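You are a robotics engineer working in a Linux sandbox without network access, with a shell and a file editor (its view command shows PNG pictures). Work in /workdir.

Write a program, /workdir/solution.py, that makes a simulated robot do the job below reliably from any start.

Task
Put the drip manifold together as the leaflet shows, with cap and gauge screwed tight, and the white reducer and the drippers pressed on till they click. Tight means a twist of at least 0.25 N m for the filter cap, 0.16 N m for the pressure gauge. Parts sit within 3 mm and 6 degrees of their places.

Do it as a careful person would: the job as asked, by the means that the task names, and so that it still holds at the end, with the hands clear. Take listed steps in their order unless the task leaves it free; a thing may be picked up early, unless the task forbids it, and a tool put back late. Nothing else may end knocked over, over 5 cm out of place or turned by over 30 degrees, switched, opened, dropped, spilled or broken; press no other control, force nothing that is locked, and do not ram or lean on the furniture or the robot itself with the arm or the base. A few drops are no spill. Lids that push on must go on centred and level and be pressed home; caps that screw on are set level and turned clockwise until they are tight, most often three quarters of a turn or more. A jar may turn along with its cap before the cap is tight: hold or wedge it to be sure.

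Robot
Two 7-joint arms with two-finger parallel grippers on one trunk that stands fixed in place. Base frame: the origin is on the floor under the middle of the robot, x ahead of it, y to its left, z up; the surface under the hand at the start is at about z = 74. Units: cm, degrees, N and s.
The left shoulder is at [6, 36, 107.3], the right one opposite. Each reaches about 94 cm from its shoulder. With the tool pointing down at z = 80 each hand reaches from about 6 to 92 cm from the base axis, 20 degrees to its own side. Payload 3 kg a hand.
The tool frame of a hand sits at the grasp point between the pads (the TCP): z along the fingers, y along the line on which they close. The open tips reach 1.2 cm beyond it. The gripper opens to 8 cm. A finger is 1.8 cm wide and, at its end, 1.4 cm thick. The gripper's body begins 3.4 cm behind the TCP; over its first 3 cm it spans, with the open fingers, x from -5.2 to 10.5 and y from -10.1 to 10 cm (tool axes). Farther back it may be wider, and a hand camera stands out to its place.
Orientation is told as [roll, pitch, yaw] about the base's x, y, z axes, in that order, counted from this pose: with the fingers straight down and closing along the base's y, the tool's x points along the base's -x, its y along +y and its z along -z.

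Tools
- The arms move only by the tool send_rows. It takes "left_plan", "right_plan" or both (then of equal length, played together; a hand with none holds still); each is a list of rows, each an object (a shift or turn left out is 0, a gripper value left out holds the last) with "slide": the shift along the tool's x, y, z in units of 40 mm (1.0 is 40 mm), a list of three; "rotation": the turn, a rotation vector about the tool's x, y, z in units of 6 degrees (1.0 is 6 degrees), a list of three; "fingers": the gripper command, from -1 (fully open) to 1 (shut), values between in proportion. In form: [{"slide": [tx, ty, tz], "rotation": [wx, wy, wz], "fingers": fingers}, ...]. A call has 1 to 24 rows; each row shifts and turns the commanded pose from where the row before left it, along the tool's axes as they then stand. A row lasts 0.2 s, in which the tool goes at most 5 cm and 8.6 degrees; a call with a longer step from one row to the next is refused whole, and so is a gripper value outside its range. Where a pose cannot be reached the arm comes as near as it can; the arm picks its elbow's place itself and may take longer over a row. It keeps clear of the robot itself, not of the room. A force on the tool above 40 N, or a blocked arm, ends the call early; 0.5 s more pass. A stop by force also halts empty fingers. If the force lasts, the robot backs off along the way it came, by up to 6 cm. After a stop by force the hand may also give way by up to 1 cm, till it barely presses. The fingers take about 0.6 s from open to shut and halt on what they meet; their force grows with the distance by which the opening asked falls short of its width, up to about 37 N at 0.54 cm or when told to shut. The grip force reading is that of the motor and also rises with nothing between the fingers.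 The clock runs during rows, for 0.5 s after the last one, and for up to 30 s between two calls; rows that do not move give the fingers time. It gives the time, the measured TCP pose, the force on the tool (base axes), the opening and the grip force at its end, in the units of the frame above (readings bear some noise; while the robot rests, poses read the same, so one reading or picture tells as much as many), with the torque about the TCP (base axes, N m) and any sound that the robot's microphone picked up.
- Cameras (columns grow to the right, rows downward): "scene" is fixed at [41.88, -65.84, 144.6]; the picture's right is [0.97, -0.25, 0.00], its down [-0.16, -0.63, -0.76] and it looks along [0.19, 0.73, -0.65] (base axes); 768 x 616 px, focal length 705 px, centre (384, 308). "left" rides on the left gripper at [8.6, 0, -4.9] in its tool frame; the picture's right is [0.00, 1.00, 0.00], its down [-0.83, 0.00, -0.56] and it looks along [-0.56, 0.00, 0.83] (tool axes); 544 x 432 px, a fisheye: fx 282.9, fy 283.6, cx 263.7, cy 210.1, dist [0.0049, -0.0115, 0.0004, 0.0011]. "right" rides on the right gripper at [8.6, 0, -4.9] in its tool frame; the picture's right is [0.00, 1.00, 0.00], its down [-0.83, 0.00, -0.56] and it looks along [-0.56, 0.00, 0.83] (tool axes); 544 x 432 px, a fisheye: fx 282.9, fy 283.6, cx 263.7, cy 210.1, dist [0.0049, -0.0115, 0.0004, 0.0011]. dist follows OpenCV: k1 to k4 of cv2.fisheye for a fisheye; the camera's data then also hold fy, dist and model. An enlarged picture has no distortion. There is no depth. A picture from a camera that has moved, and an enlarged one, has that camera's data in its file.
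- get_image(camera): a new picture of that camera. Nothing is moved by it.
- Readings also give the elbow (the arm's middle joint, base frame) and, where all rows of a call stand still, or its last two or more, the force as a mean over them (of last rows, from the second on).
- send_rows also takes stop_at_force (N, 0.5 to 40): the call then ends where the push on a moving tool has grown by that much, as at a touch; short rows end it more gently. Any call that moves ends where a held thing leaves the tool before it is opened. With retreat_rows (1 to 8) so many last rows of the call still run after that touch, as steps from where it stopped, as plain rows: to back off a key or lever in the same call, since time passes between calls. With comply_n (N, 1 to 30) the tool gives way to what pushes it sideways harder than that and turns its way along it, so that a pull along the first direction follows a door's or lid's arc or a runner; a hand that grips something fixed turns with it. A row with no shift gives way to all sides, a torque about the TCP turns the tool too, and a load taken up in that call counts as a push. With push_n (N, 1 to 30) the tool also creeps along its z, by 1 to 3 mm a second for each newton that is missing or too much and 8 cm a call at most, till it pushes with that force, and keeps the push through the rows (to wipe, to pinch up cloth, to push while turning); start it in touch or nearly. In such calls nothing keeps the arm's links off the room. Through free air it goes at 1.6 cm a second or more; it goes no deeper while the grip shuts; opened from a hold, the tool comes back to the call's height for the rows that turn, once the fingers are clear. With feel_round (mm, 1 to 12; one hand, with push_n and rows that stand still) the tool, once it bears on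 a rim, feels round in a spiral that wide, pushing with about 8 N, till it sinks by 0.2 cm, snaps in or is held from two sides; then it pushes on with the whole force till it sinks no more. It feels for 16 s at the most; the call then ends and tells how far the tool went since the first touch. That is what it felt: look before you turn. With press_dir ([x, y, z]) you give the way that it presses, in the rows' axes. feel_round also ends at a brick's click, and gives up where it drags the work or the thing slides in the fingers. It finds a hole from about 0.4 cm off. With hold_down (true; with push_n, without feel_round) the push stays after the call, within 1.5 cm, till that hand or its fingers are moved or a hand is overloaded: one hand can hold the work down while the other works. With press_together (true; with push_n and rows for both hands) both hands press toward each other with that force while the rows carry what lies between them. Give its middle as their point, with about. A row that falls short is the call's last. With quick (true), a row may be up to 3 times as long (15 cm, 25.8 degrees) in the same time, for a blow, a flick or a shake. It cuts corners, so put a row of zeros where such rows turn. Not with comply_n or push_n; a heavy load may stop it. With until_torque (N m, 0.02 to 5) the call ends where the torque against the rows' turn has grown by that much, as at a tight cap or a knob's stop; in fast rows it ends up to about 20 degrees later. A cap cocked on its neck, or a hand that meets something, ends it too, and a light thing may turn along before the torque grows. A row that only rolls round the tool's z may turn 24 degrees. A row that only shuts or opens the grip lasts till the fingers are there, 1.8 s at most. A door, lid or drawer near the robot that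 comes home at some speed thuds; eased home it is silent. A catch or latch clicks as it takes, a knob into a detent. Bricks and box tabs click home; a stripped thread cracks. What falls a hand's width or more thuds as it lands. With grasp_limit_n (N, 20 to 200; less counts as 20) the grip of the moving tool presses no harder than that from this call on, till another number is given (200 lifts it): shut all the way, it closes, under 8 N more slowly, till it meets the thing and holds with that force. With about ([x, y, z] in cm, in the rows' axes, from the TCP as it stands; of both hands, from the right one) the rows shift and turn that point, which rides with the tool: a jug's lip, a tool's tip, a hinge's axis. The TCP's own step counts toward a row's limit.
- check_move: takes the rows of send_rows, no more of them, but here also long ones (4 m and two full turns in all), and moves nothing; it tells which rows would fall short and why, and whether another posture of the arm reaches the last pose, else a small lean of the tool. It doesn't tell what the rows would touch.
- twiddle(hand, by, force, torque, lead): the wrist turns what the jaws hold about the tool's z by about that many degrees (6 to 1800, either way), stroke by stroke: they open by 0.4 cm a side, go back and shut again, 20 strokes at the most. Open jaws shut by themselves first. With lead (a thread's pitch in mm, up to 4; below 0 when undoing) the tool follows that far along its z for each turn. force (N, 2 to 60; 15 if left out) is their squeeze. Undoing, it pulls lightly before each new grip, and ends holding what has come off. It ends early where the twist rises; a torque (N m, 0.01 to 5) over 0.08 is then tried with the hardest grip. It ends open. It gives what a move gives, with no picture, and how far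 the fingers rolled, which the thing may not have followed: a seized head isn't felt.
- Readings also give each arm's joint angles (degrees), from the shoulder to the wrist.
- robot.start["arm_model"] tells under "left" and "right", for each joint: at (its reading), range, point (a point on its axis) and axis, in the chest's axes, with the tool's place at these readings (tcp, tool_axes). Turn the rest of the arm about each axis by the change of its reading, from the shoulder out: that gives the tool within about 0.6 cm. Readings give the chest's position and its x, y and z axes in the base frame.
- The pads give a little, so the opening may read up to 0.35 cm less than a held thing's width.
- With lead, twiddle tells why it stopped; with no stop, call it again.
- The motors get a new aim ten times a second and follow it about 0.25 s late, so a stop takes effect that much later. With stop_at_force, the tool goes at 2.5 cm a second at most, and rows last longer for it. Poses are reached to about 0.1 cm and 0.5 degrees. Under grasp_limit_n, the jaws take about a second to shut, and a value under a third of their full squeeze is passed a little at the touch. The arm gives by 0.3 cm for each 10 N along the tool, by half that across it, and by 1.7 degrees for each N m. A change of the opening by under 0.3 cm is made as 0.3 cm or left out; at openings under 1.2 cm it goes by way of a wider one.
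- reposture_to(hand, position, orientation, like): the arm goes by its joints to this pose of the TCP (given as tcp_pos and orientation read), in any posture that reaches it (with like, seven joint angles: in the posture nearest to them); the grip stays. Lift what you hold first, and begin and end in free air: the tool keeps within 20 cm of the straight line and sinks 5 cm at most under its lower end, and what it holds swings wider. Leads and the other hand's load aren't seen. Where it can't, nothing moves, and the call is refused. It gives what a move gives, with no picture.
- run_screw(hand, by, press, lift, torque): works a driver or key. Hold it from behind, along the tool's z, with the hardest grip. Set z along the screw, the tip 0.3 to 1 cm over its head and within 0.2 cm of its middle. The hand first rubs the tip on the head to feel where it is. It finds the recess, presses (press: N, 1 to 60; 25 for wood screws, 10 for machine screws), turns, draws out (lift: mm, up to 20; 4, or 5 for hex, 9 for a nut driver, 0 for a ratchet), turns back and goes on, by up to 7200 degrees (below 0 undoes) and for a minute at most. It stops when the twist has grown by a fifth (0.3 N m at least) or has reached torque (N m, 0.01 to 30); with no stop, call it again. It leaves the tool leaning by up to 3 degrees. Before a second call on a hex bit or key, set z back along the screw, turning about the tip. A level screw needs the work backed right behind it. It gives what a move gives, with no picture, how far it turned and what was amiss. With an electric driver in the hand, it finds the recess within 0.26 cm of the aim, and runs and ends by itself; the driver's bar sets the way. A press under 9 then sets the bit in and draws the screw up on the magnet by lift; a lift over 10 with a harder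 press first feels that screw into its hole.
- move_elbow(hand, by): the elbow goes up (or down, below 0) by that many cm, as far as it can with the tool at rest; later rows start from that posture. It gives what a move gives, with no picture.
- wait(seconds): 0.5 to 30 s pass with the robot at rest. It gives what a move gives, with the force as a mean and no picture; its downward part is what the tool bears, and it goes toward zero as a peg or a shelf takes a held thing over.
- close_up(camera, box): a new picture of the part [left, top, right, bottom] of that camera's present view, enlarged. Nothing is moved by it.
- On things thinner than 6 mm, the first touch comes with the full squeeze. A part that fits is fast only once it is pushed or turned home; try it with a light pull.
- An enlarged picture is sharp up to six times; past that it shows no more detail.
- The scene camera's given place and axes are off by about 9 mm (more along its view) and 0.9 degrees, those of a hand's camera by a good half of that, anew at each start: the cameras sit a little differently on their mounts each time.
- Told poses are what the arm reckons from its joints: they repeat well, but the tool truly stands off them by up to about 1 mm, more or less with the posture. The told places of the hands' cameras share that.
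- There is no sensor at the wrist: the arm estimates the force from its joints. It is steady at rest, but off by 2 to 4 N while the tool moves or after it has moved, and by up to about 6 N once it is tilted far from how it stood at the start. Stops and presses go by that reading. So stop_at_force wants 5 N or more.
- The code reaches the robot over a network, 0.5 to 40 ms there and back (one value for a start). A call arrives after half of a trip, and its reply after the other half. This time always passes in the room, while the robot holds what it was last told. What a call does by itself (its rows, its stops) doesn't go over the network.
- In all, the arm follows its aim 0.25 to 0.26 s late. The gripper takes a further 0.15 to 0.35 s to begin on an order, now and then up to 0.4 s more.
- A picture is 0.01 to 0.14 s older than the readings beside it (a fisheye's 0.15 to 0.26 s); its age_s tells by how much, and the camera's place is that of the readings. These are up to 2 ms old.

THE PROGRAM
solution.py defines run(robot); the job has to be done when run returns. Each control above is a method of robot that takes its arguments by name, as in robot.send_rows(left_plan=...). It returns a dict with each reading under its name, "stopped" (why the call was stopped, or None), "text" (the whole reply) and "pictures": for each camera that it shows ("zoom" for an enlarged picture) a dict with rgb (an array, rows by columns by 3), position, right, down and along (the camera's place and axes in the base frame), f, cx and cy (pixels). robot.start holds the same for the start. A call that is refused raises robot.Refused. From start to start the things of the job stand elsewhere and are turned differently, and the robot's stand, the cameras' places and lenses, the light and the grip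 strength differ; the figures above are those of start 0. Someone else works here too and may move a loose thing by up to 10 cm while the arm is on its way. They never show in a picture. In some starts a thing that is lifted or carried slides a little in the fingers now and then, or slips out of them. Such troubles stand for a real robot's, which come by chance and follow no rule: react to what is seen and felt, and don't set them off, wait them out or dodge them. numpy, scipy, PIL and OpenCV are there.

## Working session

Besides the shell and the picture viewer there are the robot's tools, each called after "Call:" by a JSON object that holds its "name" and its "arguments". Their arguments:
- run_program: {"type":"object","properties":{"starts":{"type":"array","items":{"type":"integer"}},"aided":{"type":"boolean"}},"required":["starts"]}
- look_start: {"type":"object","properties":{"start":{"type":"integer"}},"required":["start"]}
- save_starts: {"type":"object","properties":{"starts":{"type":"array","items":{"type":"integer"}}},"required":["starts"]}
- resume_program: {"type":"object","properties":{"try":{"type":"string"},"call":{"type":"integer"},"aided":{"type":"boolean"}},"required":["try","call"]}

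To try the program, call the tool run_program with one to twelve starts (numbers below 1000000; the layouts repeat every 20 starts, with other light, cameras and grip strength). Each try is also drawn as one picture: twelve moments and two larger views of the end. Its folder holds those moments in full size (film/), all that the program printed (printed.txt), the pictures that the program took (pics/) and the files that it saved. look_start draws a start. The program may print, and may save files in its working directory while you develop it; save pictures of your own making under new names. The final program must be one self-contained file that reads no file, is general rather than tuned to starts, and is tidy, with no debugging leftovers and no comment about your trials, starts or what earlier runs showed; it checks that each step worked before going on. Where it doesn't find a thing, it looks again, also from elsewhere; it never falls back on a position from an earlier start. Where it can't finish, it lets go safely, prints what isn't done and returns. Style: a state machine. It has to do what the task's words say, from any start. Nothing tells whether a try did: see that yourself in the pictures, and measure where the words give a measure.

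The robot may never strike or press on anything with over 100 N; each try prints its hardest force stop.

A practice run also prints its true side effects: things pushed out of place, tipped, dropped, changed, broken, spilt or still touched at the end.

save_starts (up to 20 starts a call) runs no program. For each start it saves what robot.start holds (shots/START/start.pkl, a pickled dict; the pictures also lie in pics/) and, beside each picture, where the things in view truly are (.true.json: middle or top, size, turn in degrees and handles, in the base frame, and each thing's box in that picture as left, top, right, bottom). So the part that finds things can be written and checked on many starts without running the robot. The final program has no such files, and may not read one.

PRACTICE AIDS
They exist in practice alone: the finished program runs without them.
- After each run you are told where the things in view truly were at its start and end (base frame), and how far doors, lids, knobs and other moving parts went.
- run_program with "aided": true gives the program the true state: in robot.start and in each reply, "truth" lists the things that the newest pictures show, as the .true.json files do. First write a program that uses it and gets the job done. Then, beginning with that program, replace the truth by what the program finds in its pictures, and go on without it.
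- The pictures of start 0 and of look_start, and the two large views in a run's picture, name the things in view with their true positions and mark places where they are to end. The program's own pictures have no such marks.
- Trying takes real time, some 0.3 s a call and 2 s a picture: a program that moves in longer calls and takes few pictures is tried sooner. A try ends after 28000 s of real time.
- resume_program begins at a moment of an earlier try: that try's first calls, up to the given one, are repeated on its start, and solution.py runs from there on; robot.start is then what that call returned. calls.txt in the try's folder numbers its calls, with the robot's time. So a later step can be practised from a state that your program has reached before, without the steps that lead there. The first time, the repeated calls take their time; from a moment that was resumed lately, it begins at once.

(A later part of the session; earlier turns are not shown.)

View /workdir/v/scenes0.png

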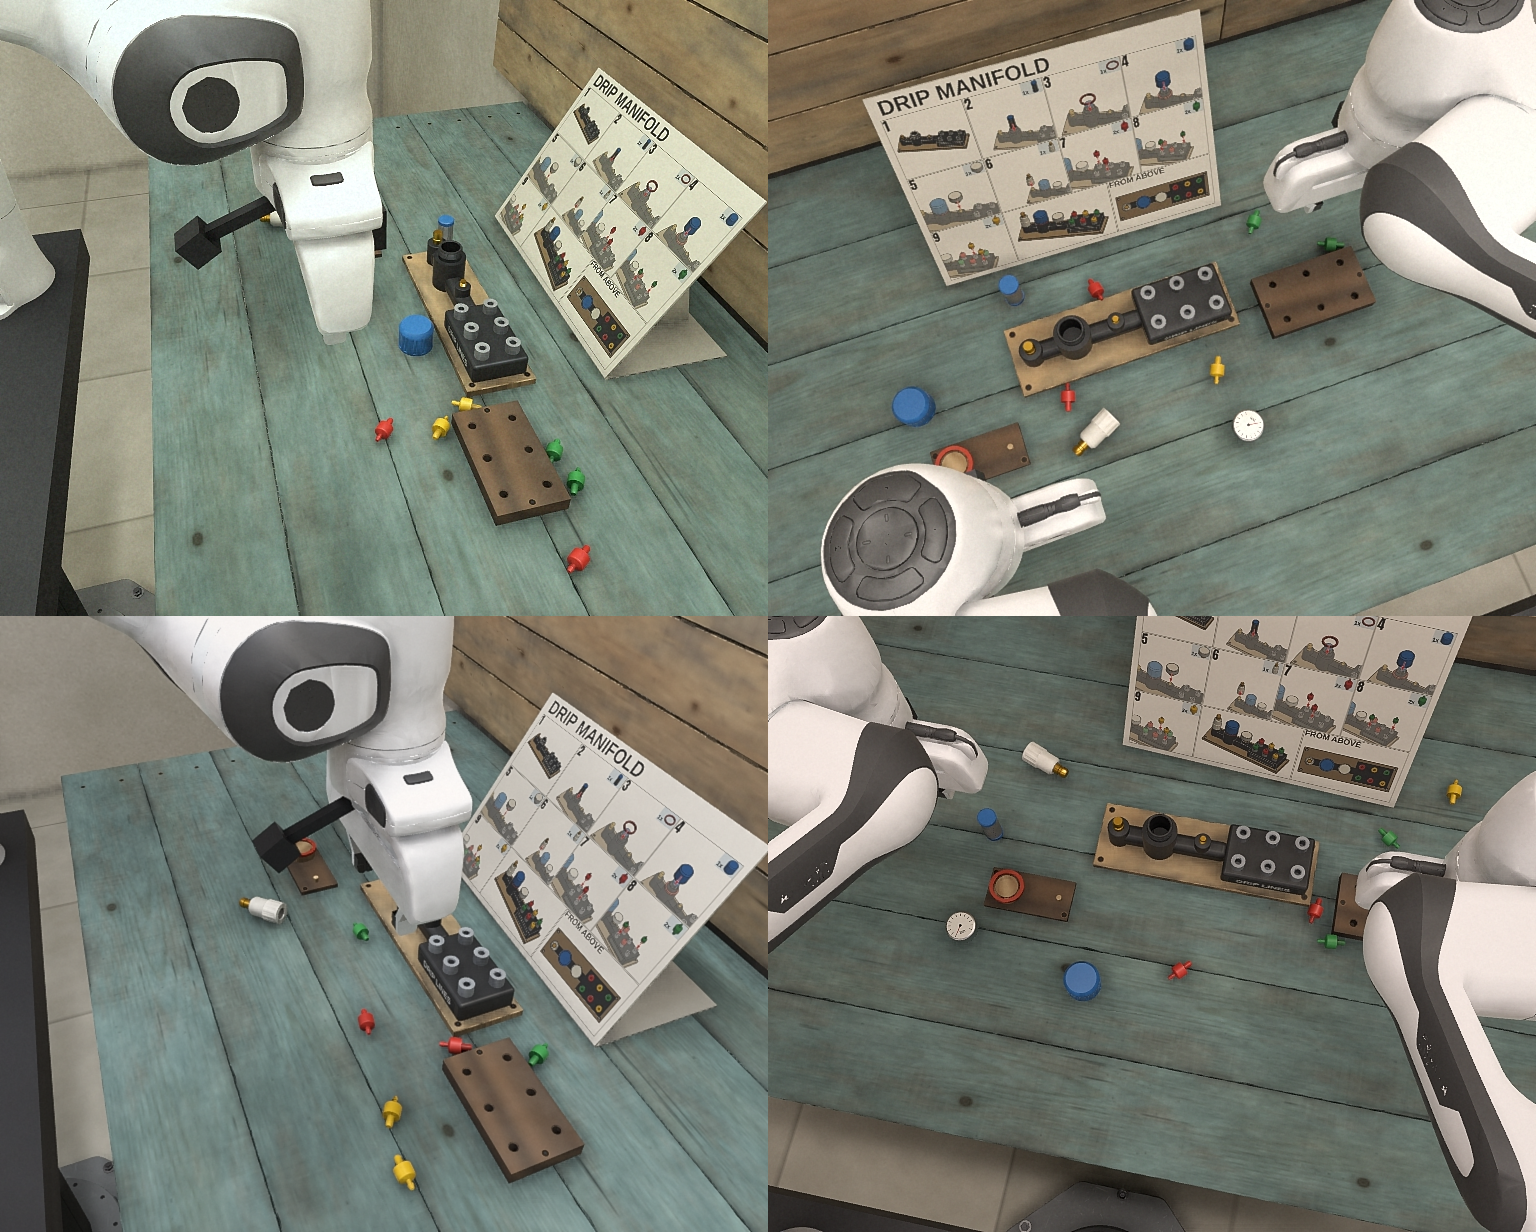

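View /workdir/v/scenes1.png

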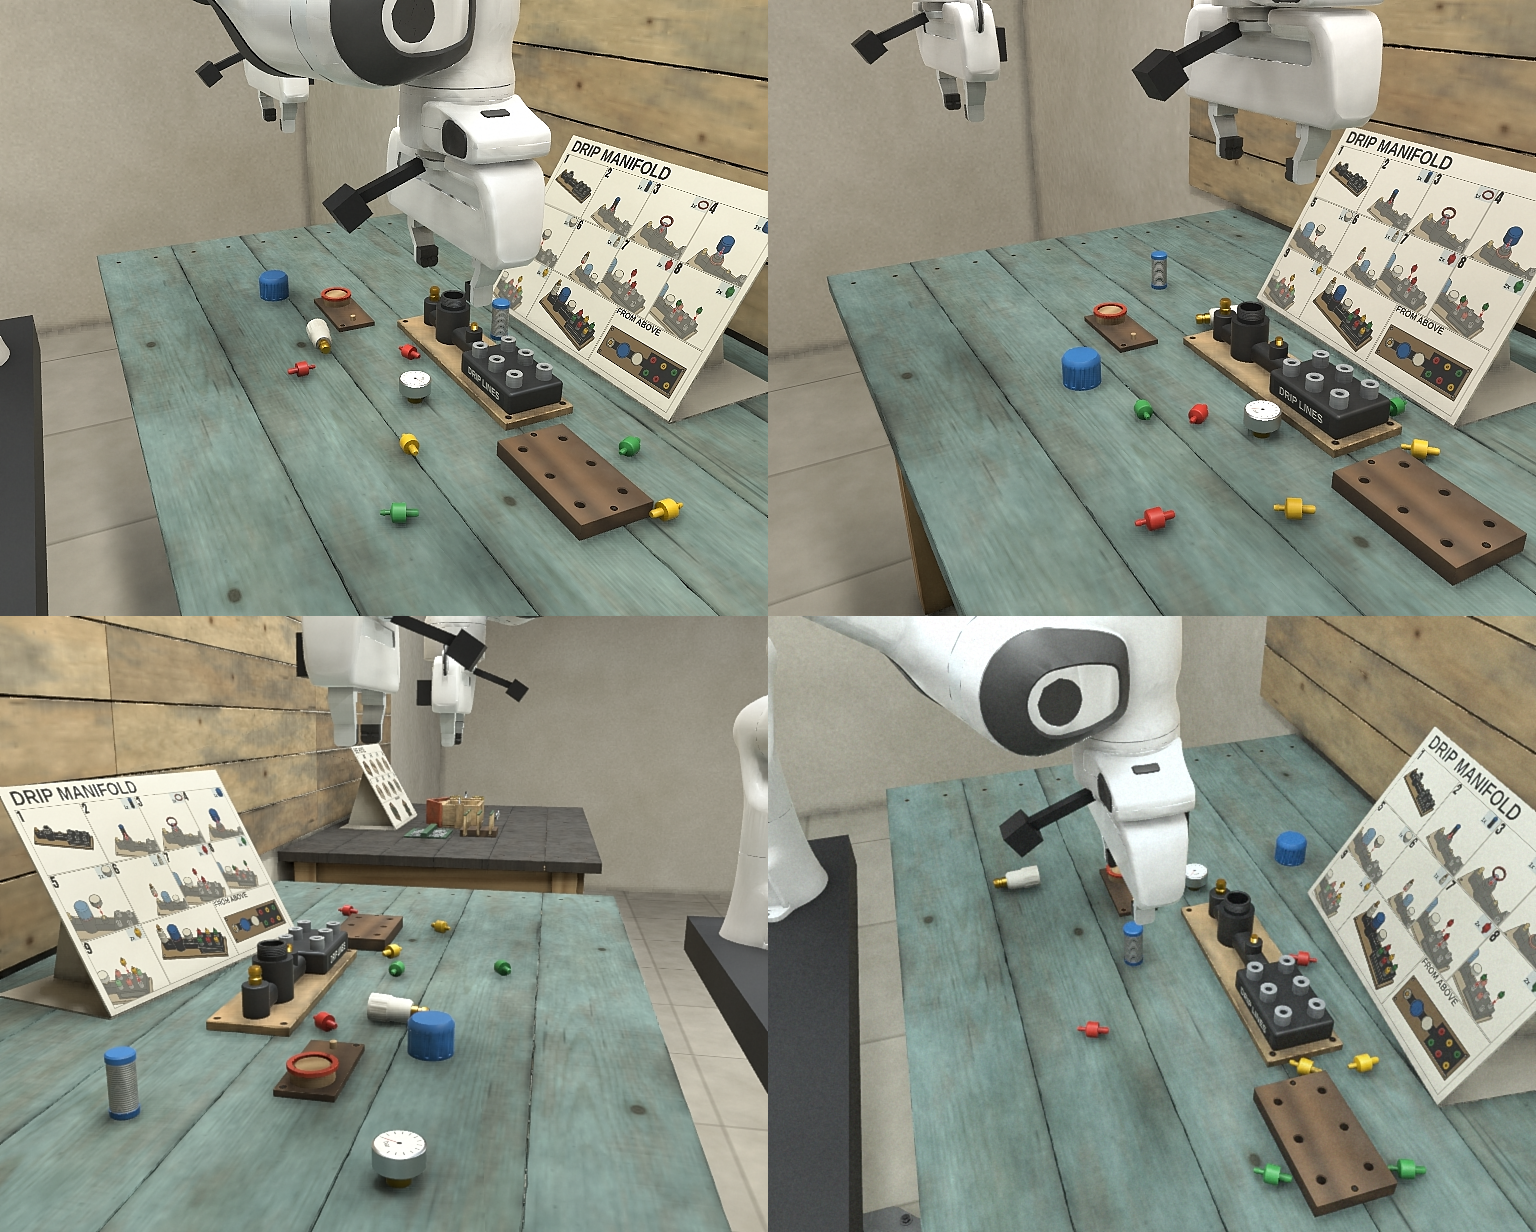

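View /workdir/v/scenes2.png

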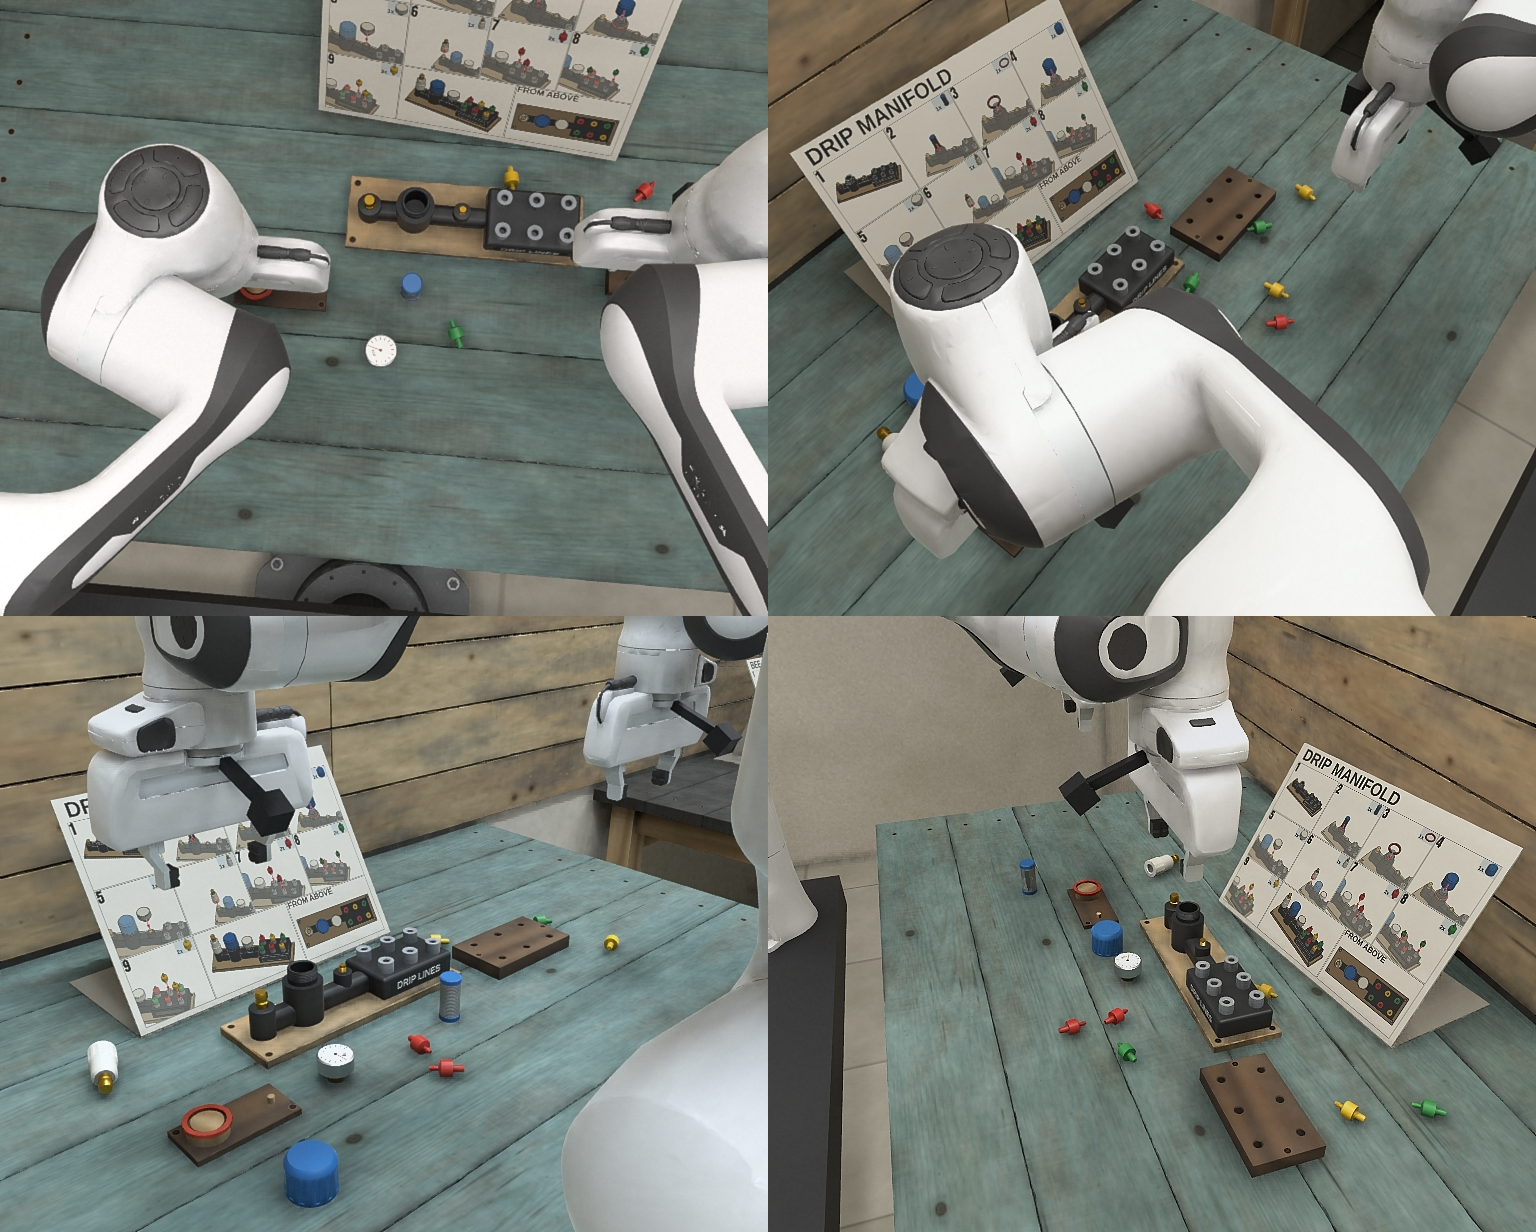

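View /workdir/v/scenes3.png

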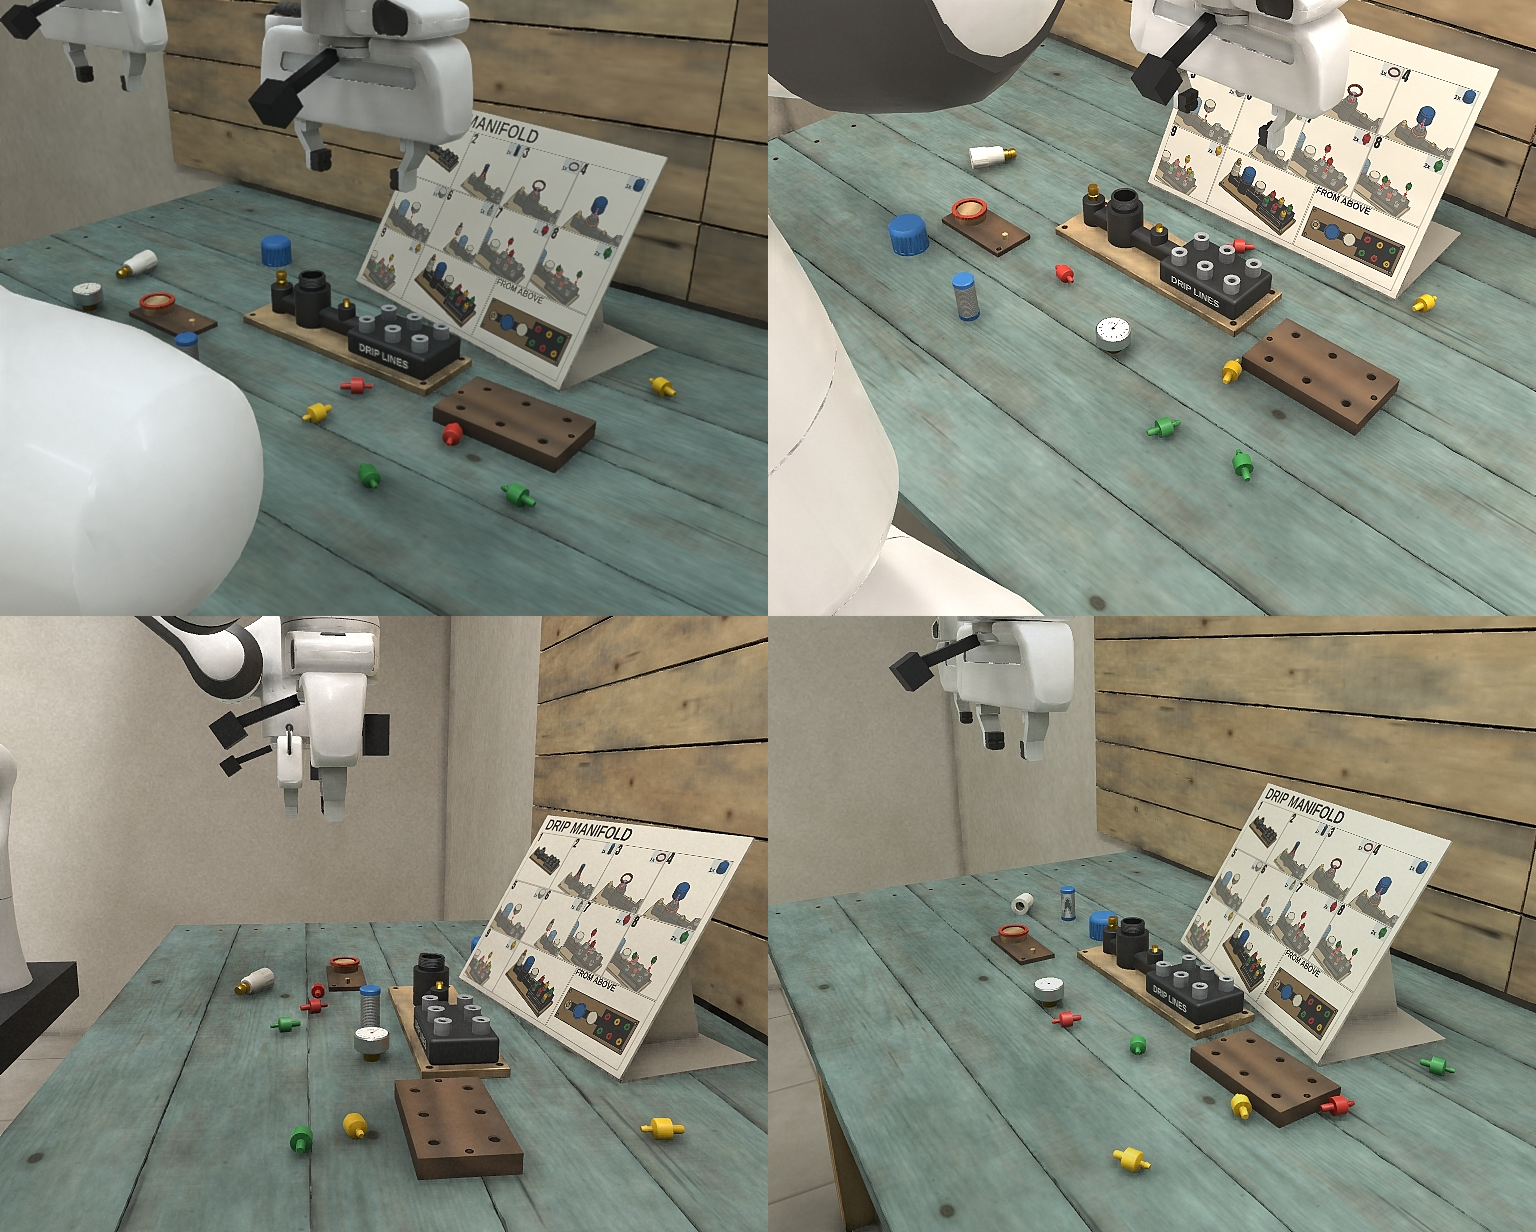

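View /workdir/v/scenes4.png

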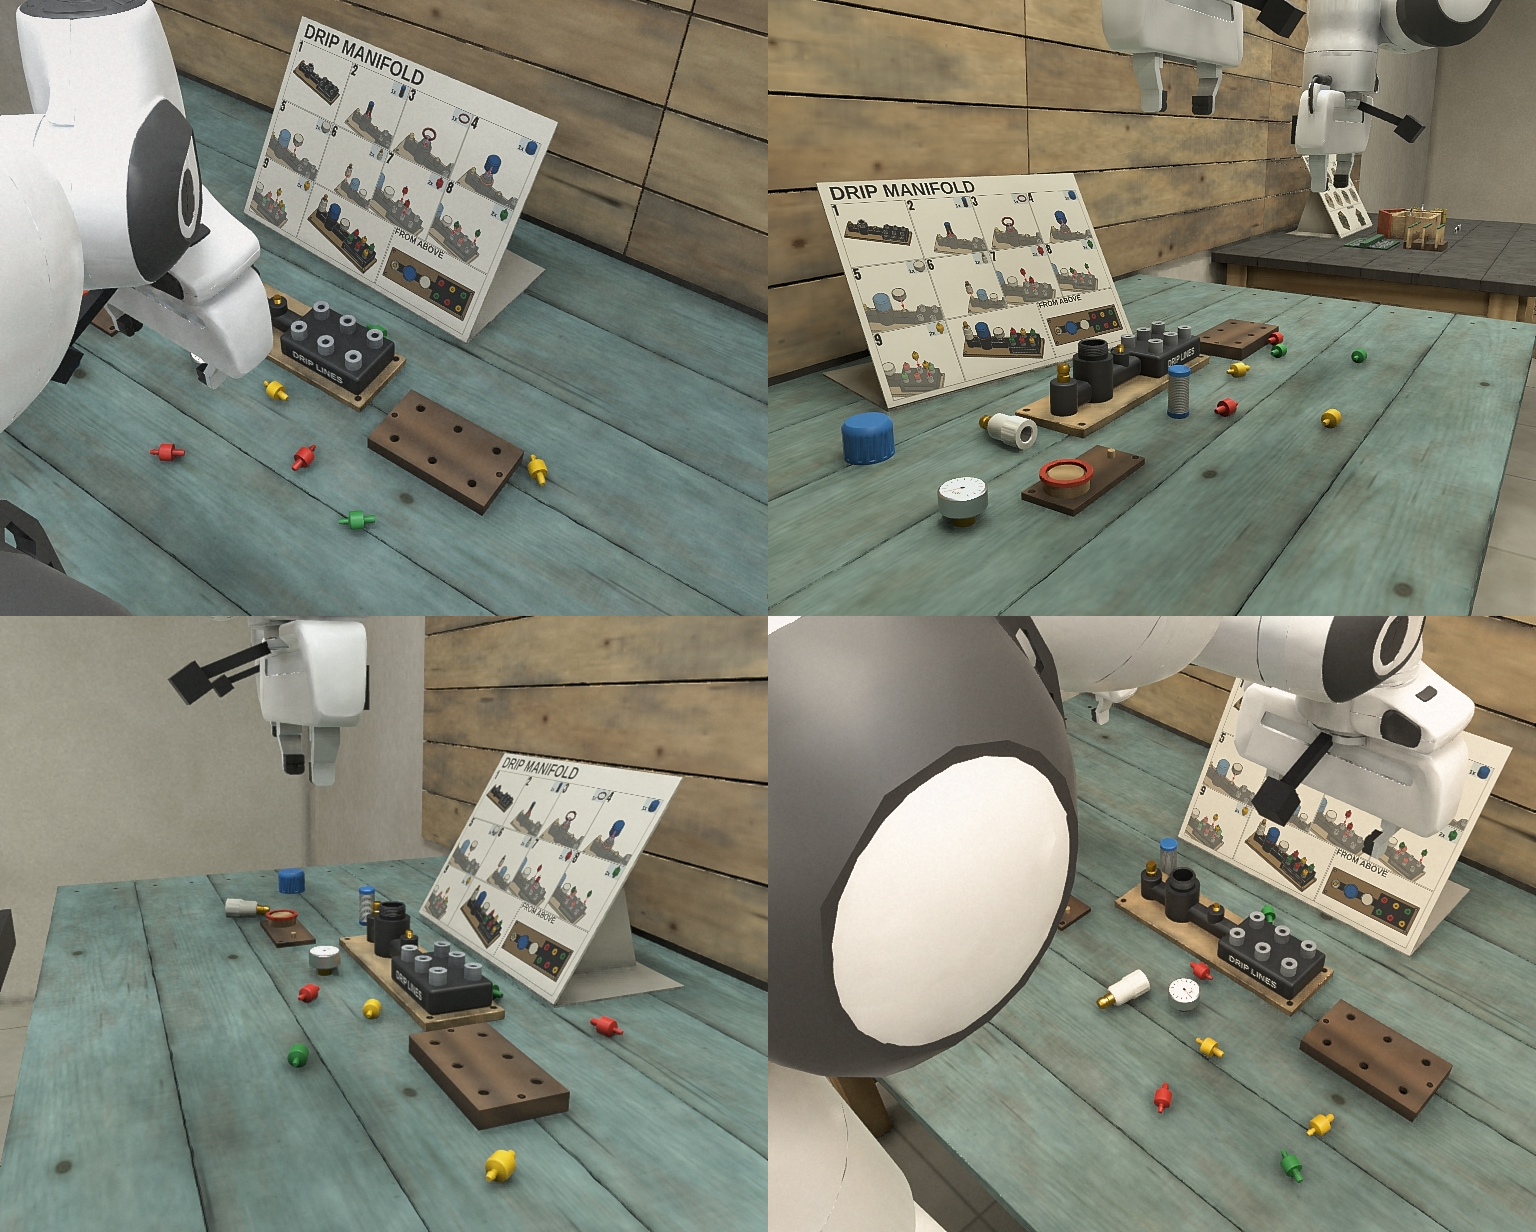

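```bash
cd /workdir; python3 -c "
import json,pickle
for s in range(20):
    st=pickle.load(open(f'shots/{s}/start.pkl','rb'))
    T={}
    for c in ['scene','left','right']:
        for t in json.load(open(f'shots/{s}/pics/000_{c}.true.json'))['things']:
            T[(t['name'],tuple(t['centre']))]=t
    print(s,'chest',st['chest position'],'L',st['left_tcp_pos'],'R',st['right_tcp_pos'],'cam',st['pictures']['scene']['position'],st['pictures']['scene']['f'])
    print('   ','; '.join(f\"{k[0].split()[-1][:4]} {k[1][0]:.0f},{k[1][1]:.0f},{k[1][2]} y{t['yaw']:.0f} t{t['tilt']}\" for k,t in T.items()))
"
```

```text
0 chest [-0.0, -0.02, 107.31] L [58.09, 25.75, 107.32] R [48.51, -19.31, 106.97] cam [ 41.88 -65.84 144.6 ] 705.2
    filt 77,28,77.0 y-164 t0; seal 63,37,76.2 y-90 t0; cap 65,6,75.9 y-45 t0; gaug 60,18,75.6 y-138 t0; redu 51,42,75.5 y-111 t92; drip 72,-32,75.0 y-36 t90; drip 57,-9,75.0 y48 t90; drip 76,-18,75.0 y51 t90; drip 77,-23,75.0 y-125 t90; drip 68,-8,75.0 y-122 t90; drip 64,-11,75.0 y-42 t90
1 chest [-0.01, -0.01, 107.33] L [44.44, 28.79, 111.13] R [65.16, -14.31, 111.54] cam [ 39.19  16.06 182.42] 778.7
    filt 79,23,77.0 y140 t0; seal 58,37,76.2 y-90 t0; cap 67,40,75.9 y146 t0; gaug 50,-2,75.6 y36 t0; redu 56,18,75.5 y-153 t92; drip 76,12,75.1 y11 t76; drip 62,20,75.0 y-106 t90; drip 78,-14,75.0 y-38 t90; drip 71,-23,75.0 y-114 t90; drip 59,-0,75.0 y-115 t90; drip 78,-33,75.0 y162 t90
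2 chest [-0.0, 0.0, 107.3] L [60.36, 15.87, 103.21] R [52.89, -28.17, 102.88] cam [ 33.51 -72.7  141.09] 682.9
    filt 75,27,77.0 y78 t0; seal 58,17,76.2 y-90 t0; cap 70,14,75.9 y72 t0; gaug 69,29,75.6 y11 t0; redu 48,6,75.5 y-138 t92; drip 55,-20,75.0 y48 t90; drip 63,-28,75.0 y-30 t90; drip 72,-33,75.0 y-151 t90; drip 60,-4,75.0 y-83 t90; drip 51,-40,75.0 y-179 t90; drip 52,-33,75.0 y145 t90; leaf 89,-13,87.3 y-91 t0
3 chest [-0.01, -0.01, 107.3] L [63.11, 27.79, 107.71] R [58.74, -30.08, 107.8] cam [ 30.84  -7.29 184.91] 798.5
    filt 72,27,77.0 y91 t0; seal 63,22,76.2 y-90 t0; cap 52,9,75.9 y155 t0; gaug 56,27,75.6 y-53 t0; redu 84,21,75.5 y-21 t92; drip 56,-4,75.0 y6 t90; drip 68,-22,75.0 y78 t90; drip 82,-31,75.0 y52 t90; drip 64,-25,75.0 y-83 t90; drip 91,-40,75.0 y-94 t90; drip 59,-36,75.0 y115 t90
4 chest [-0.0, 0.01, 107.3] L [54.68, 31.09, 106.01] R [54.04, -23.19, 102.07] cam [ 25.99 -73.82 124.9 ] 745.6
    filt 82,11,77.0 y-176 t0; seal 63,32,76.2 y-90 t0; cap 55,41,75.9 y-104 t0; gaug 62,0,75.6 y63 t0; redu 56,19,75.5 y-8 t92; drip 66,11,75.0 y-35 t90; drip 51,12,75.0 y-179 t90; drip 51,-20,75.0 y-24 t90; drip 80,-21,75.0 y20 t90; drip 57,-10,75.0 y176 t90; drip 76,-31,75.0 y-91 t90
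5 chest [0.01, -0.02, 107.29] L [47.57, 21.35, 108.7] R [60.6, -18.63, 108.93] cam [ 24.67 -67.15 121.26] 758.5
    filt 82,37,77.0 y148 t0; seal 68,27,76.2 y-90 t0; cap 57,13,75.9 y-104 t0; gaug 70,-8,75.6 y-85 t0; redu 82,19,75.5 y-113 t92; drip 65,-2,75.0 y-10 t90; drip 52,-16,75.0 y-7 t90; drip 86,-12,75.0 y-175 t90; drip 60,2,75.0 y79 t90; drip 64,-22,75.0 y-124 t90; drip 82,-20,75.0 y44 t90
6 chest [-0.0, -0.0, 107.31] L [58.77, 29.96, 107.4] R [56.68, -20.73, 106.06] cam [ 40.82  99.76 107.83] 795.4
    filt 78,41,77.0 y72 t0; seal 63,32,76.2 y-90 t0; cap 53,22,75.9 y-172 t0; gaug 52,47,75.6 y114 t0; redu 58,14,75.5 y-93 t92; drip 66,18,75.0 y87 t90; drip 77,-36,75.0 y166 t90; drip 62,-4,75.0 y-97 t90; drip 47,-7,75.0 y123 t90; drip 59,-28,75.0 y-122 t90; drip 64,-12,75.0 y-31 t90
7 chest [0.0, -0.0, 107.3] L [51.08, 13.71, 103.47] R [47.68, -19.36, 103.66] cam [ 31.94 -75.96 144.2 ] 769.6
    filt 54,3,77.0 y-126 t0; seal 58,22,76.2 y-90 t0; cap 86,20,75.9 y73 t0; gaug 68,17,75.6 y-2 t0; redu 42,25,75.5 y-91 t92; drip 76,-5,75.0 y86 t90; drip 46,-10,75.0 y-22 t90; drip 72,-39,75.0 y-22 t90; drip 58,-35,75.0 y-33 t90; drip 75,-24,75.0 y-90 t90; drip 68,-23,75.0 y45 t90
8 chest [-0.02, 0.02, 107.29] L [53.57, 15.23, 102.42] R [56.72, -26.36, 109.27] cam [ 38.51  -0.44 184.44] 815.9
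    filt 59,-3,77.0 y-160 t0; seal 58,17,76.2 y-90 t0; cap 65,25,75.9 y88 t0; gaug 50,-0,75.6 y-150 t0; redu 72,34,75.5 y149 t92; drip 75,-34,75.0 y69 t90; drip 54,-46,75.0 y63 t90; drip 59,-44,75.0 y-103 t90; drip 53,-10,75.0 y-157 t90; drip 72,-42,75.0 y70 t90; drip 75,-16,75.1 y7 t75
9 chest [-0.01, 0.01, 107.29] L [55.33, 17.8, 102.61] R [48.83, -33.17, 102.9] cam [ 32.4   31.83 163.  ] 771.8
    filt 56,-12,77.0 y122 t0; seal 63,17,76.2 y-90 t0; cap 83,12,75.9 y-116 t0; gaug 62,-11,75.6 y-176 t0; redu 80,19,75.5 y84 t92; drip 53,-26,75.0 y86 t90; drip 79,-31,75.0 y-13 t90; drip 64,-38,75.0 y-128 t90; drip 66,-24,75.0 y-78 t90; drip 56,-30,75.0 y-89 t90; drip 62,-48,75.0 y-102 t90
10 chest [0.02, 0.02, 107.3] L [58.23, 33.67, 102.78] R [48.87, -19.25, 102.5] cam [ -3.23  68.51 128.49] 832.6
    filt 58,2,77.0 y87 t0; seal 58,37,76.2 y-90 t0; cap 46,34,75.9 y-139 t0; gaug 58,21,75.6 y-39 t0; redu 74,41,75.5 y-111 t92; drip 50,12,75.0 y142 t90; drip 55,10,75.0 y-5 t90; drip 76,0,75.0 y90 t90; drip 68,-27,75.0 y-117 t90; drip 73,-10,75.0 y139 t90; drip 56,-29,75.0 y-155 t90; leaf 90,13,87.3 y-87 t0
11 chest [0.01, -0.01, 107.3] L [57.99, 28.29, 106.79] R [56.11, -20.24, 108.37] cam [ 33.3  -79.53 141.27] 726.3
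    filt 49,33,77.0 y62 t0; seal 58,27,76.2 y-90 t0; cap 57,12,75.9 y-158 t0; gaug 58,3,75.6 y-160 t0; redu 74,33,75.5 y114 t92; drip 54,-6,75.0 y145 t90; drip 47,-6,75.0 y-172 t90; drip 84,-34,75.0 y-42 t90; drip 53,-13,75.0 y-74 t90; drip 75,-31,75.0 y30 t90; drip 76,-7,75.0 y33 t90
12 chest [0.01, 0.01, 107.3] L [50.26, 20.3, 109.28] R [46.8, -21.15, 106.8] cam [ -5.48 -67.32 126.18] 838.6
    filt 49,9,77.0 y-2 t0; seal 58,27,76.2 y-90 t0; cap 83,29,75.9 y-96 t0; gaug 53,37,75.6 y-176 t0; redu 65,42,75.5 y-80 t92; drip 60,-9,75.0 y-154 t90; drip 58,-24,75.0 y23 t90; drip 47,-22,75.0 y60 t90; drip 54,-35,75.0 y-96 t90; drip 52,-10,75.0 y-99 t90; drip 83,-37,75.0 y157 t90
13 chest [-0.0, 0.0, 107.29] L [48.99, 30.65, 102.56] R [54.85, -19.47, 109.31] cam [  1.79 -58.84 145.29] 846.2
    filt 45,11,77.0 y129 t0; seal 58,27,76.2 y-90 t0; cap 49,29,75.9 y-24 t0; gaug 53,-6,75.6 y149 t0; redu 70,37,75.5 y61 t92; drip 78,-6,75.0 y-2 t90; drip 58,8,75.0 y78 t90; drip 47,-20,75.0 y157 t90; drip 49,-29,75.0 y-128 t90; drip 84,-30,75.0 y-104 t90; drip 59,-20,75.0 y-74 t90
14 chest [-0.0, -0.01, 107.31] L [54.74, 37.15, 101.43] R [59.22, -10.4, 104.23] cam [ 56.3  -79.68 107.51] 719.1
    filt 65,10,77.0 y174 t0; seal 63,37,76.2 y-90 t0; cap 89,45,75.9 y-175 t0; gaug 64,1,75.6 y-175 t0; redu 48,28,75.5 y-34 t92; drip 58,18,75.0 y118 t90; drip 58,25,75.0 y-92 t90; drip 56,-19,75.0 y-94 t90; drip 54,11,75.0 y12 t90; drip 61,-17,75.0 y-167 t90; drip 89,-21,75.0 y-97 t90
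15 chest [0.01, 0.01, 107.28] L [65.13, 25.03, 110.83] R [53.36, -16.2, 111.63] cam [ 23.56 -86.46 119.63] 724.6
    filt 81,28,77.0 y34 t0; seal 68,22,76.2 y-90 t0; cap 83,17,75.9 y15 t0; gaug 63,-2,75.6 y-130 t0; redu 77,38,75.5 y140 t92; drip 78,-42,75.0 y-127 t90; drip 62,-9,75.0 y-12 t90; drip 94,-42,75.0 y112 t90; drip 66,-19,75.0 y57 t90; drip 69,-36,75.0 y-27 t90; drip 54,-37,75.0 y-153 t90
16 chest [-0.01, 0.0, 107.32] L [48.41, 40.58, 105.44] R [40.74, -4.73, 105.63] cam [ 12.49 -44.86 154.4 ] 846.2
    filt 49,28,77.0 y99 t0; seal 58,37,76.2 y-90 t0; cap 73,31,75.9 y69 t0; gaug 59,14,75.6 y98 t0; redu 43,42,75.5 y25 t92; drip 55,-5,75.0 y-122 t90; drip 46,8,75.0 y-56 t90; drip 52,-15,75.0 y-49 t90; drip 76,-0,75.0 y82 t90; drip 60,4,75.0 y174 t90; drip 69,-28,75.0 y-44 t90
17 chest [0.01, 0.0, 107.31] L [52.53, 26.63, 110.16] R [47.94, -6.95, 101.55] cam [ 20.34  85.9  107.18] 720.9
    filt 58,14,77.0 y146 t0; seal 58,37,76.2 y-90 t0; cap 81,41,75.9 y-25 t0; gaug 63,46,75.6 y-165 t0; redu 71,31,75.5 y84 t92; drip 54,11,75.0 y155 t90; drip 59,-21,75.0 y78 t90; drip 45,-19,75.0 y-95 t90; drip 56,-15,75.0 y79 t90; drip 58,-3,75.0 y-26 t90; drip 42,8,75.0 y173 t90
18 chest [-0.01, 0.01, 107.31] L [60.9, 28.26, 104.4] R [50.25, -25.88, 103.68] cam [ 33.71 -89.9  109.76] 735.3
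    filt 72,20,77.0 y45 t0; seal 58,22,76.2 y-90 t0; cap 65,46,75.9 y-108 t0; gaug 59,0,75.6 y147 t0; redu 54,30,75.5 y67 t92; drip 54,-8,75.0 y-4 t90; drip 82,-28,75.0 y108 t90; drip 49,-23,75.0 y66 t90; drip 75,-15,75.0 y-72 t90; drip 60,-15,75.0 y-31 t90; drip 59,-46,75.0 y-57 t90
19 chest [-0.0, 0.01, 107.29] L [66.84, 14.6, 103.19] R [56.75, -29.98, 110.77] cam [  4.69 -56.73 150.43] 771.0
    filt 75,5,77.0 y-72 t0; seal 58,17,76.2 y-90 t0; cap 40,14,75.9 y-104 t0; gaug 56,-14,75.6 y30 t0; redu 52,-8,75.5 y-102 t92; drip 62,-13,75.0 y176 t90; drip 43,-22,75.0 y32 t90; drip 46,-38,75.0 y-116 t90; drip 77,-13,75.0 y-134 t90; drip 52,-38,75.0 y80 t90; drip 53,-22,75.0 y3 t90; leaf 93,-11,87.3 y-89 t0
```

```bash
cd /workdir; cat > solution.py <<'EOF'
import numpy as np, pickle
def run(robot):
    print(robot.start.keys())
    print(robot.start.get('truth'))
    print([m for m in dir(robot) if not m.startswith('_')])
    for box in ([95,10,455,290],[95,60,290,220],[260,20,455,180],[160,170,320,290],[300,140,460,260],[230,255,480,400],[230,290,360,390],[350,255,480,350],[290,380,370,460],[120,380,280,490],[450,395,510,455],[210,265,270,315]):
        r=robot.close_up(camera='scene',box=box)
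        print(r['text'], {k:v for k,v in r['pictures']['zoom'].items() if k!='rgb'}, r['pictures']['zoom']['rgb'].shape)
    r=robot.get_image(camera='left')
    print(r.keys(), r['text'])
    r=robot.close_up(camera='left',box=[150,100,350,260])
    print(r['text'], {k:v for k,v in r['pictures']['zoom'].items() if k!='rgb'}, r['pictures']['zoom']['rgb'].shape)
    r=robot.send_rows(left_plan=[{'slide':[0,0,0.1]}])
    print(r.keys(), r['text'], r['pictures'].keys())
    r=robot.check_move(left_plan=[{'slide':[0,0,0.1]},{'slide':[-20,0,0.1]}])
    print({k:v for k,v in r.items() if k!='pictures'})
EOF
```

```text
(no output)
```

Call:
{"name": "run_program", "arguments": {"starts": [1], "aided": true}}

```text
start 1: the program ran to its end; ended at 1 s after 16 calls; force stops 0; side effects: none; picture: runs/002_start1/film.png
truly, at the start (base frame, cm): mesh filter middle [78.6, 23.2, 77.0], turned 140.0 degrees; rubber seal middle [58.0, 37.2, 76.2], turned -90.0 degrees; filter cap middle [67.4, 40.5, 75.9], turned 146.0 degrees; pressure gauge middle [50.0, -1.5, 75.6], turned 36.0 degrees; pressure reducer middle [55.8, 18.5, 75.5], turned -153.0 degrees; dripper middle [75.5, 11.8, 75.1], turned 11.0 degrees; dripper middle [62.0, 20.3, 75.0], turned -106.0 degrees; dripper middle [78.0, -13.5, 75.0], turned -38.0 degrees; dripper middle [71.0, -22.9, 75.0], turned -114.0 degrees; dripper middle [58.8, -0.5, 75.0], turned -115.0 degrees; dripper middle [78.4, -33.3, 75.0], turned 162.0 degrees
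truly, at the end (base frame, cm): mesh filter middle [78.6, 23.2, 77.0], turned 140.0 degrees; rubber seal middle [58.0, 37.2, 76.2], turned -90.0 degrees; filter cap middle [67.4, 40.5, 75.9], turned 146.0 degrees; pressure gauge middle [50.0, -1.5, 75.6], turned 36.0 degrees; pressure reducer middle [55.8, 18.5, 75.5], turned -153.0 degrees; dripper middle [75.5, 11.8, 75.1], turned 11.0 degrees; dripper middle [62.0, 20.3, 75.0], turned -106.0 degrees; dripper middle [78.0, -13.5, 75.0], turned -38.0 degrees; dripper middle [71.0, -22.9, 75.0], turned -114.0 degrees; dripper middle [58.8, -0.5, 75.0], turned -115.0 degrees; dripper middle [78.4, -33.3, 75.0], turned 162.0 degrees
1]
left_orientation: [0.0, 0.0, 0.0]
left_force: [0.2, 0.0, 0.6]
left_moment: [0.04, 0.14, 0.13]
left_grip_width: 7.99
left_gripper_force: 0.1
left_joint angles: [4.6, -29.4, 5.4, 142.3, 2.9, 67.0, 8.1]
left_elbow: [-2.4, 35.89, 138.89]
right_tcp_pos: [65.15, -14.33, 111.54]
right_orientation: [0.0, -0.2, 0.0]
right_force: [0.1, 0.0, 0.1]
right_moment: [-0.01, 0.01, 0.0]
right_grip_width: 7.99
right_gripper_force: 0.1
right_joint angles: [16.4, 12.9, 4.2, 95.2, -1.0, 71.8, 20.8]
right_elbow: [20.3, -31.19, 136.29]
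left joints allow a turn about the tool's z of: [270.0, -160.0]
chest position: [-0.01, -0.01, 107.33]
chest axes: [[1.0, 0.0, 0.0], [0.0, 1.0, 0.0], [0.0, 0.0, 1.0]] dict_keys([])
{'stopped': None, 'text': 'left hand would fall short: row 2 (row 2: the arm is stretched; short by 42.0 cm and 0.0 degrees; no clear posture reaches the last pose from here)', 'left hand would fall short': 'row 2 (row 2: the arm is stretched; short by 42.0 cm and 0.0 degrees; no clear posture reaches the last pose from here)', 'truth': [{'name': 'mesh filter', 'centre': [78.6, 23.2, 77.0], 'size': [2.7, 2.7, 6.0], 'yaw': 140.0, 'tilt': 0, 'foot_top_z': [74.0, 80.0]}, {'name': 'rubber seal', 'centre': [58.0, 37.2, 76.2], 'size': [5.0, 5.0, 0.5], 'yaw': -90.0, 'tilt': 0, 'foot_top_z': [76.0, 76.5]}, {'name': 'filter cap', 'centre': [67.4, 40.5, 75.9], 'size': [5.0, 5.0, 3.9], 'yaw': 146.0, 'tilt': 0, 'foot_top_z': [74.0, 77.9]}, {'name': 'pressure gauge', 'centre': [50.0, -1.5, 75.6], 'size': [4.2, 4.2, 3.2], 'yaw': 36.0, 'tilt': 0, 'foot_top_z': [74.0, 77.2]}, {'name': 'pressure reducer', 'centre': [55.8, 18.5, 75.5], 'size': [3.2, 3.0, 7.0], 'yaw': -153.0, 'tilt': 92, 'foot_top_z': [73.8, 77.1]}, {'name': 'dripper', 'centre': [75.5, 11.8, 75.1], 'size': [2.0, 2.0, 3.9], 'yaw': 11.0, 'tilt': 76, 'foot_top_z': [73.7, 76.6]}, {'name': 'dripper', 'centre': [62.0, 20.3, 75.0], 'size': [2.0, 2.0, 3.9], 'yaw': -106.0, 'tilt': 90, 'foot_top_z': [73.8, 76.2]}, {'name': 'dripper', 'centre': [78.0, -13.5, 75.0], 'size': [2.0, 2.0, 3.9], 'yaw': -38.0, 'tilt': 90, 'foot_top_z': [74.0, 76.0]}, {'name': 'dripper', 'centre': [71.0, -22.9, 75.0], 'size': [2.0, 2.0, 3.9], 'yaw': -114.0, 'tilt': 90, 'foot_top_z': [74.0, 76.0]}, {'name': 'dripper', 'centre': [58.8, -0.5, 75.0], 'size': [2.0, 2.0, 3.9], 'yaw': -115.0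, 'tilt': 90, 'foot_top_z': [73.7, 76.3]}, {'name': 'dripper', 'centre': [78.4, -33.3, 75.0], 'size': [2.0, 2.0, 3.9], 'yaw': 162.0, 'tilt': 90, 'foot_top_z': [73.9, 76.1]}]}
```

Call:
{"name": "look_start", "arguments": {"start": 3}}

```text
time: 0.0
left_tcp_pos: [63.11, 27.79, 107.71]
left_orientation: [0.0, -0.1, -0.1]
left_force: [0.0, 0.0, 0.0]
left_moment: [0.0, 0.0, 0.0]
left_grip_width: 8.0
left_gripper_force: 0.1
left_joint angles: [5.4, 4.7, 2.9, 111.8, -0.3, 63.4, 8.3]
left_elbow: [16.71, 34.61, 138.09]
right_tcp_pos: [58.74, -30.08, 107.8]
right_orientation: [0.0, 0.0, 0.0]
right_force: [0.0, 0.0, 0.0]
right_moment: [0.0, 0.0, 0.0]
right_grip_width: 8.0
right_gripper_force: 0.1
right_joint angles: [5.0, -3.2, 1.4, 121.3, 0.1, 61.9, 6.3]
right_elbow: [12.4, -35.2, 139.31]
chest position: [-0.01, -0.01, 107.3]
chest axes: [[1.0, 0.0004, 0.0], [-0.0004, 1.0, 0.0], [0.0, 0.0, 1.0]]
pictures: runs/003_start3/pics/000_scene.png, runs/003_start3/pics/000_right.png, runs/003_start3/pics/000_left.png
```

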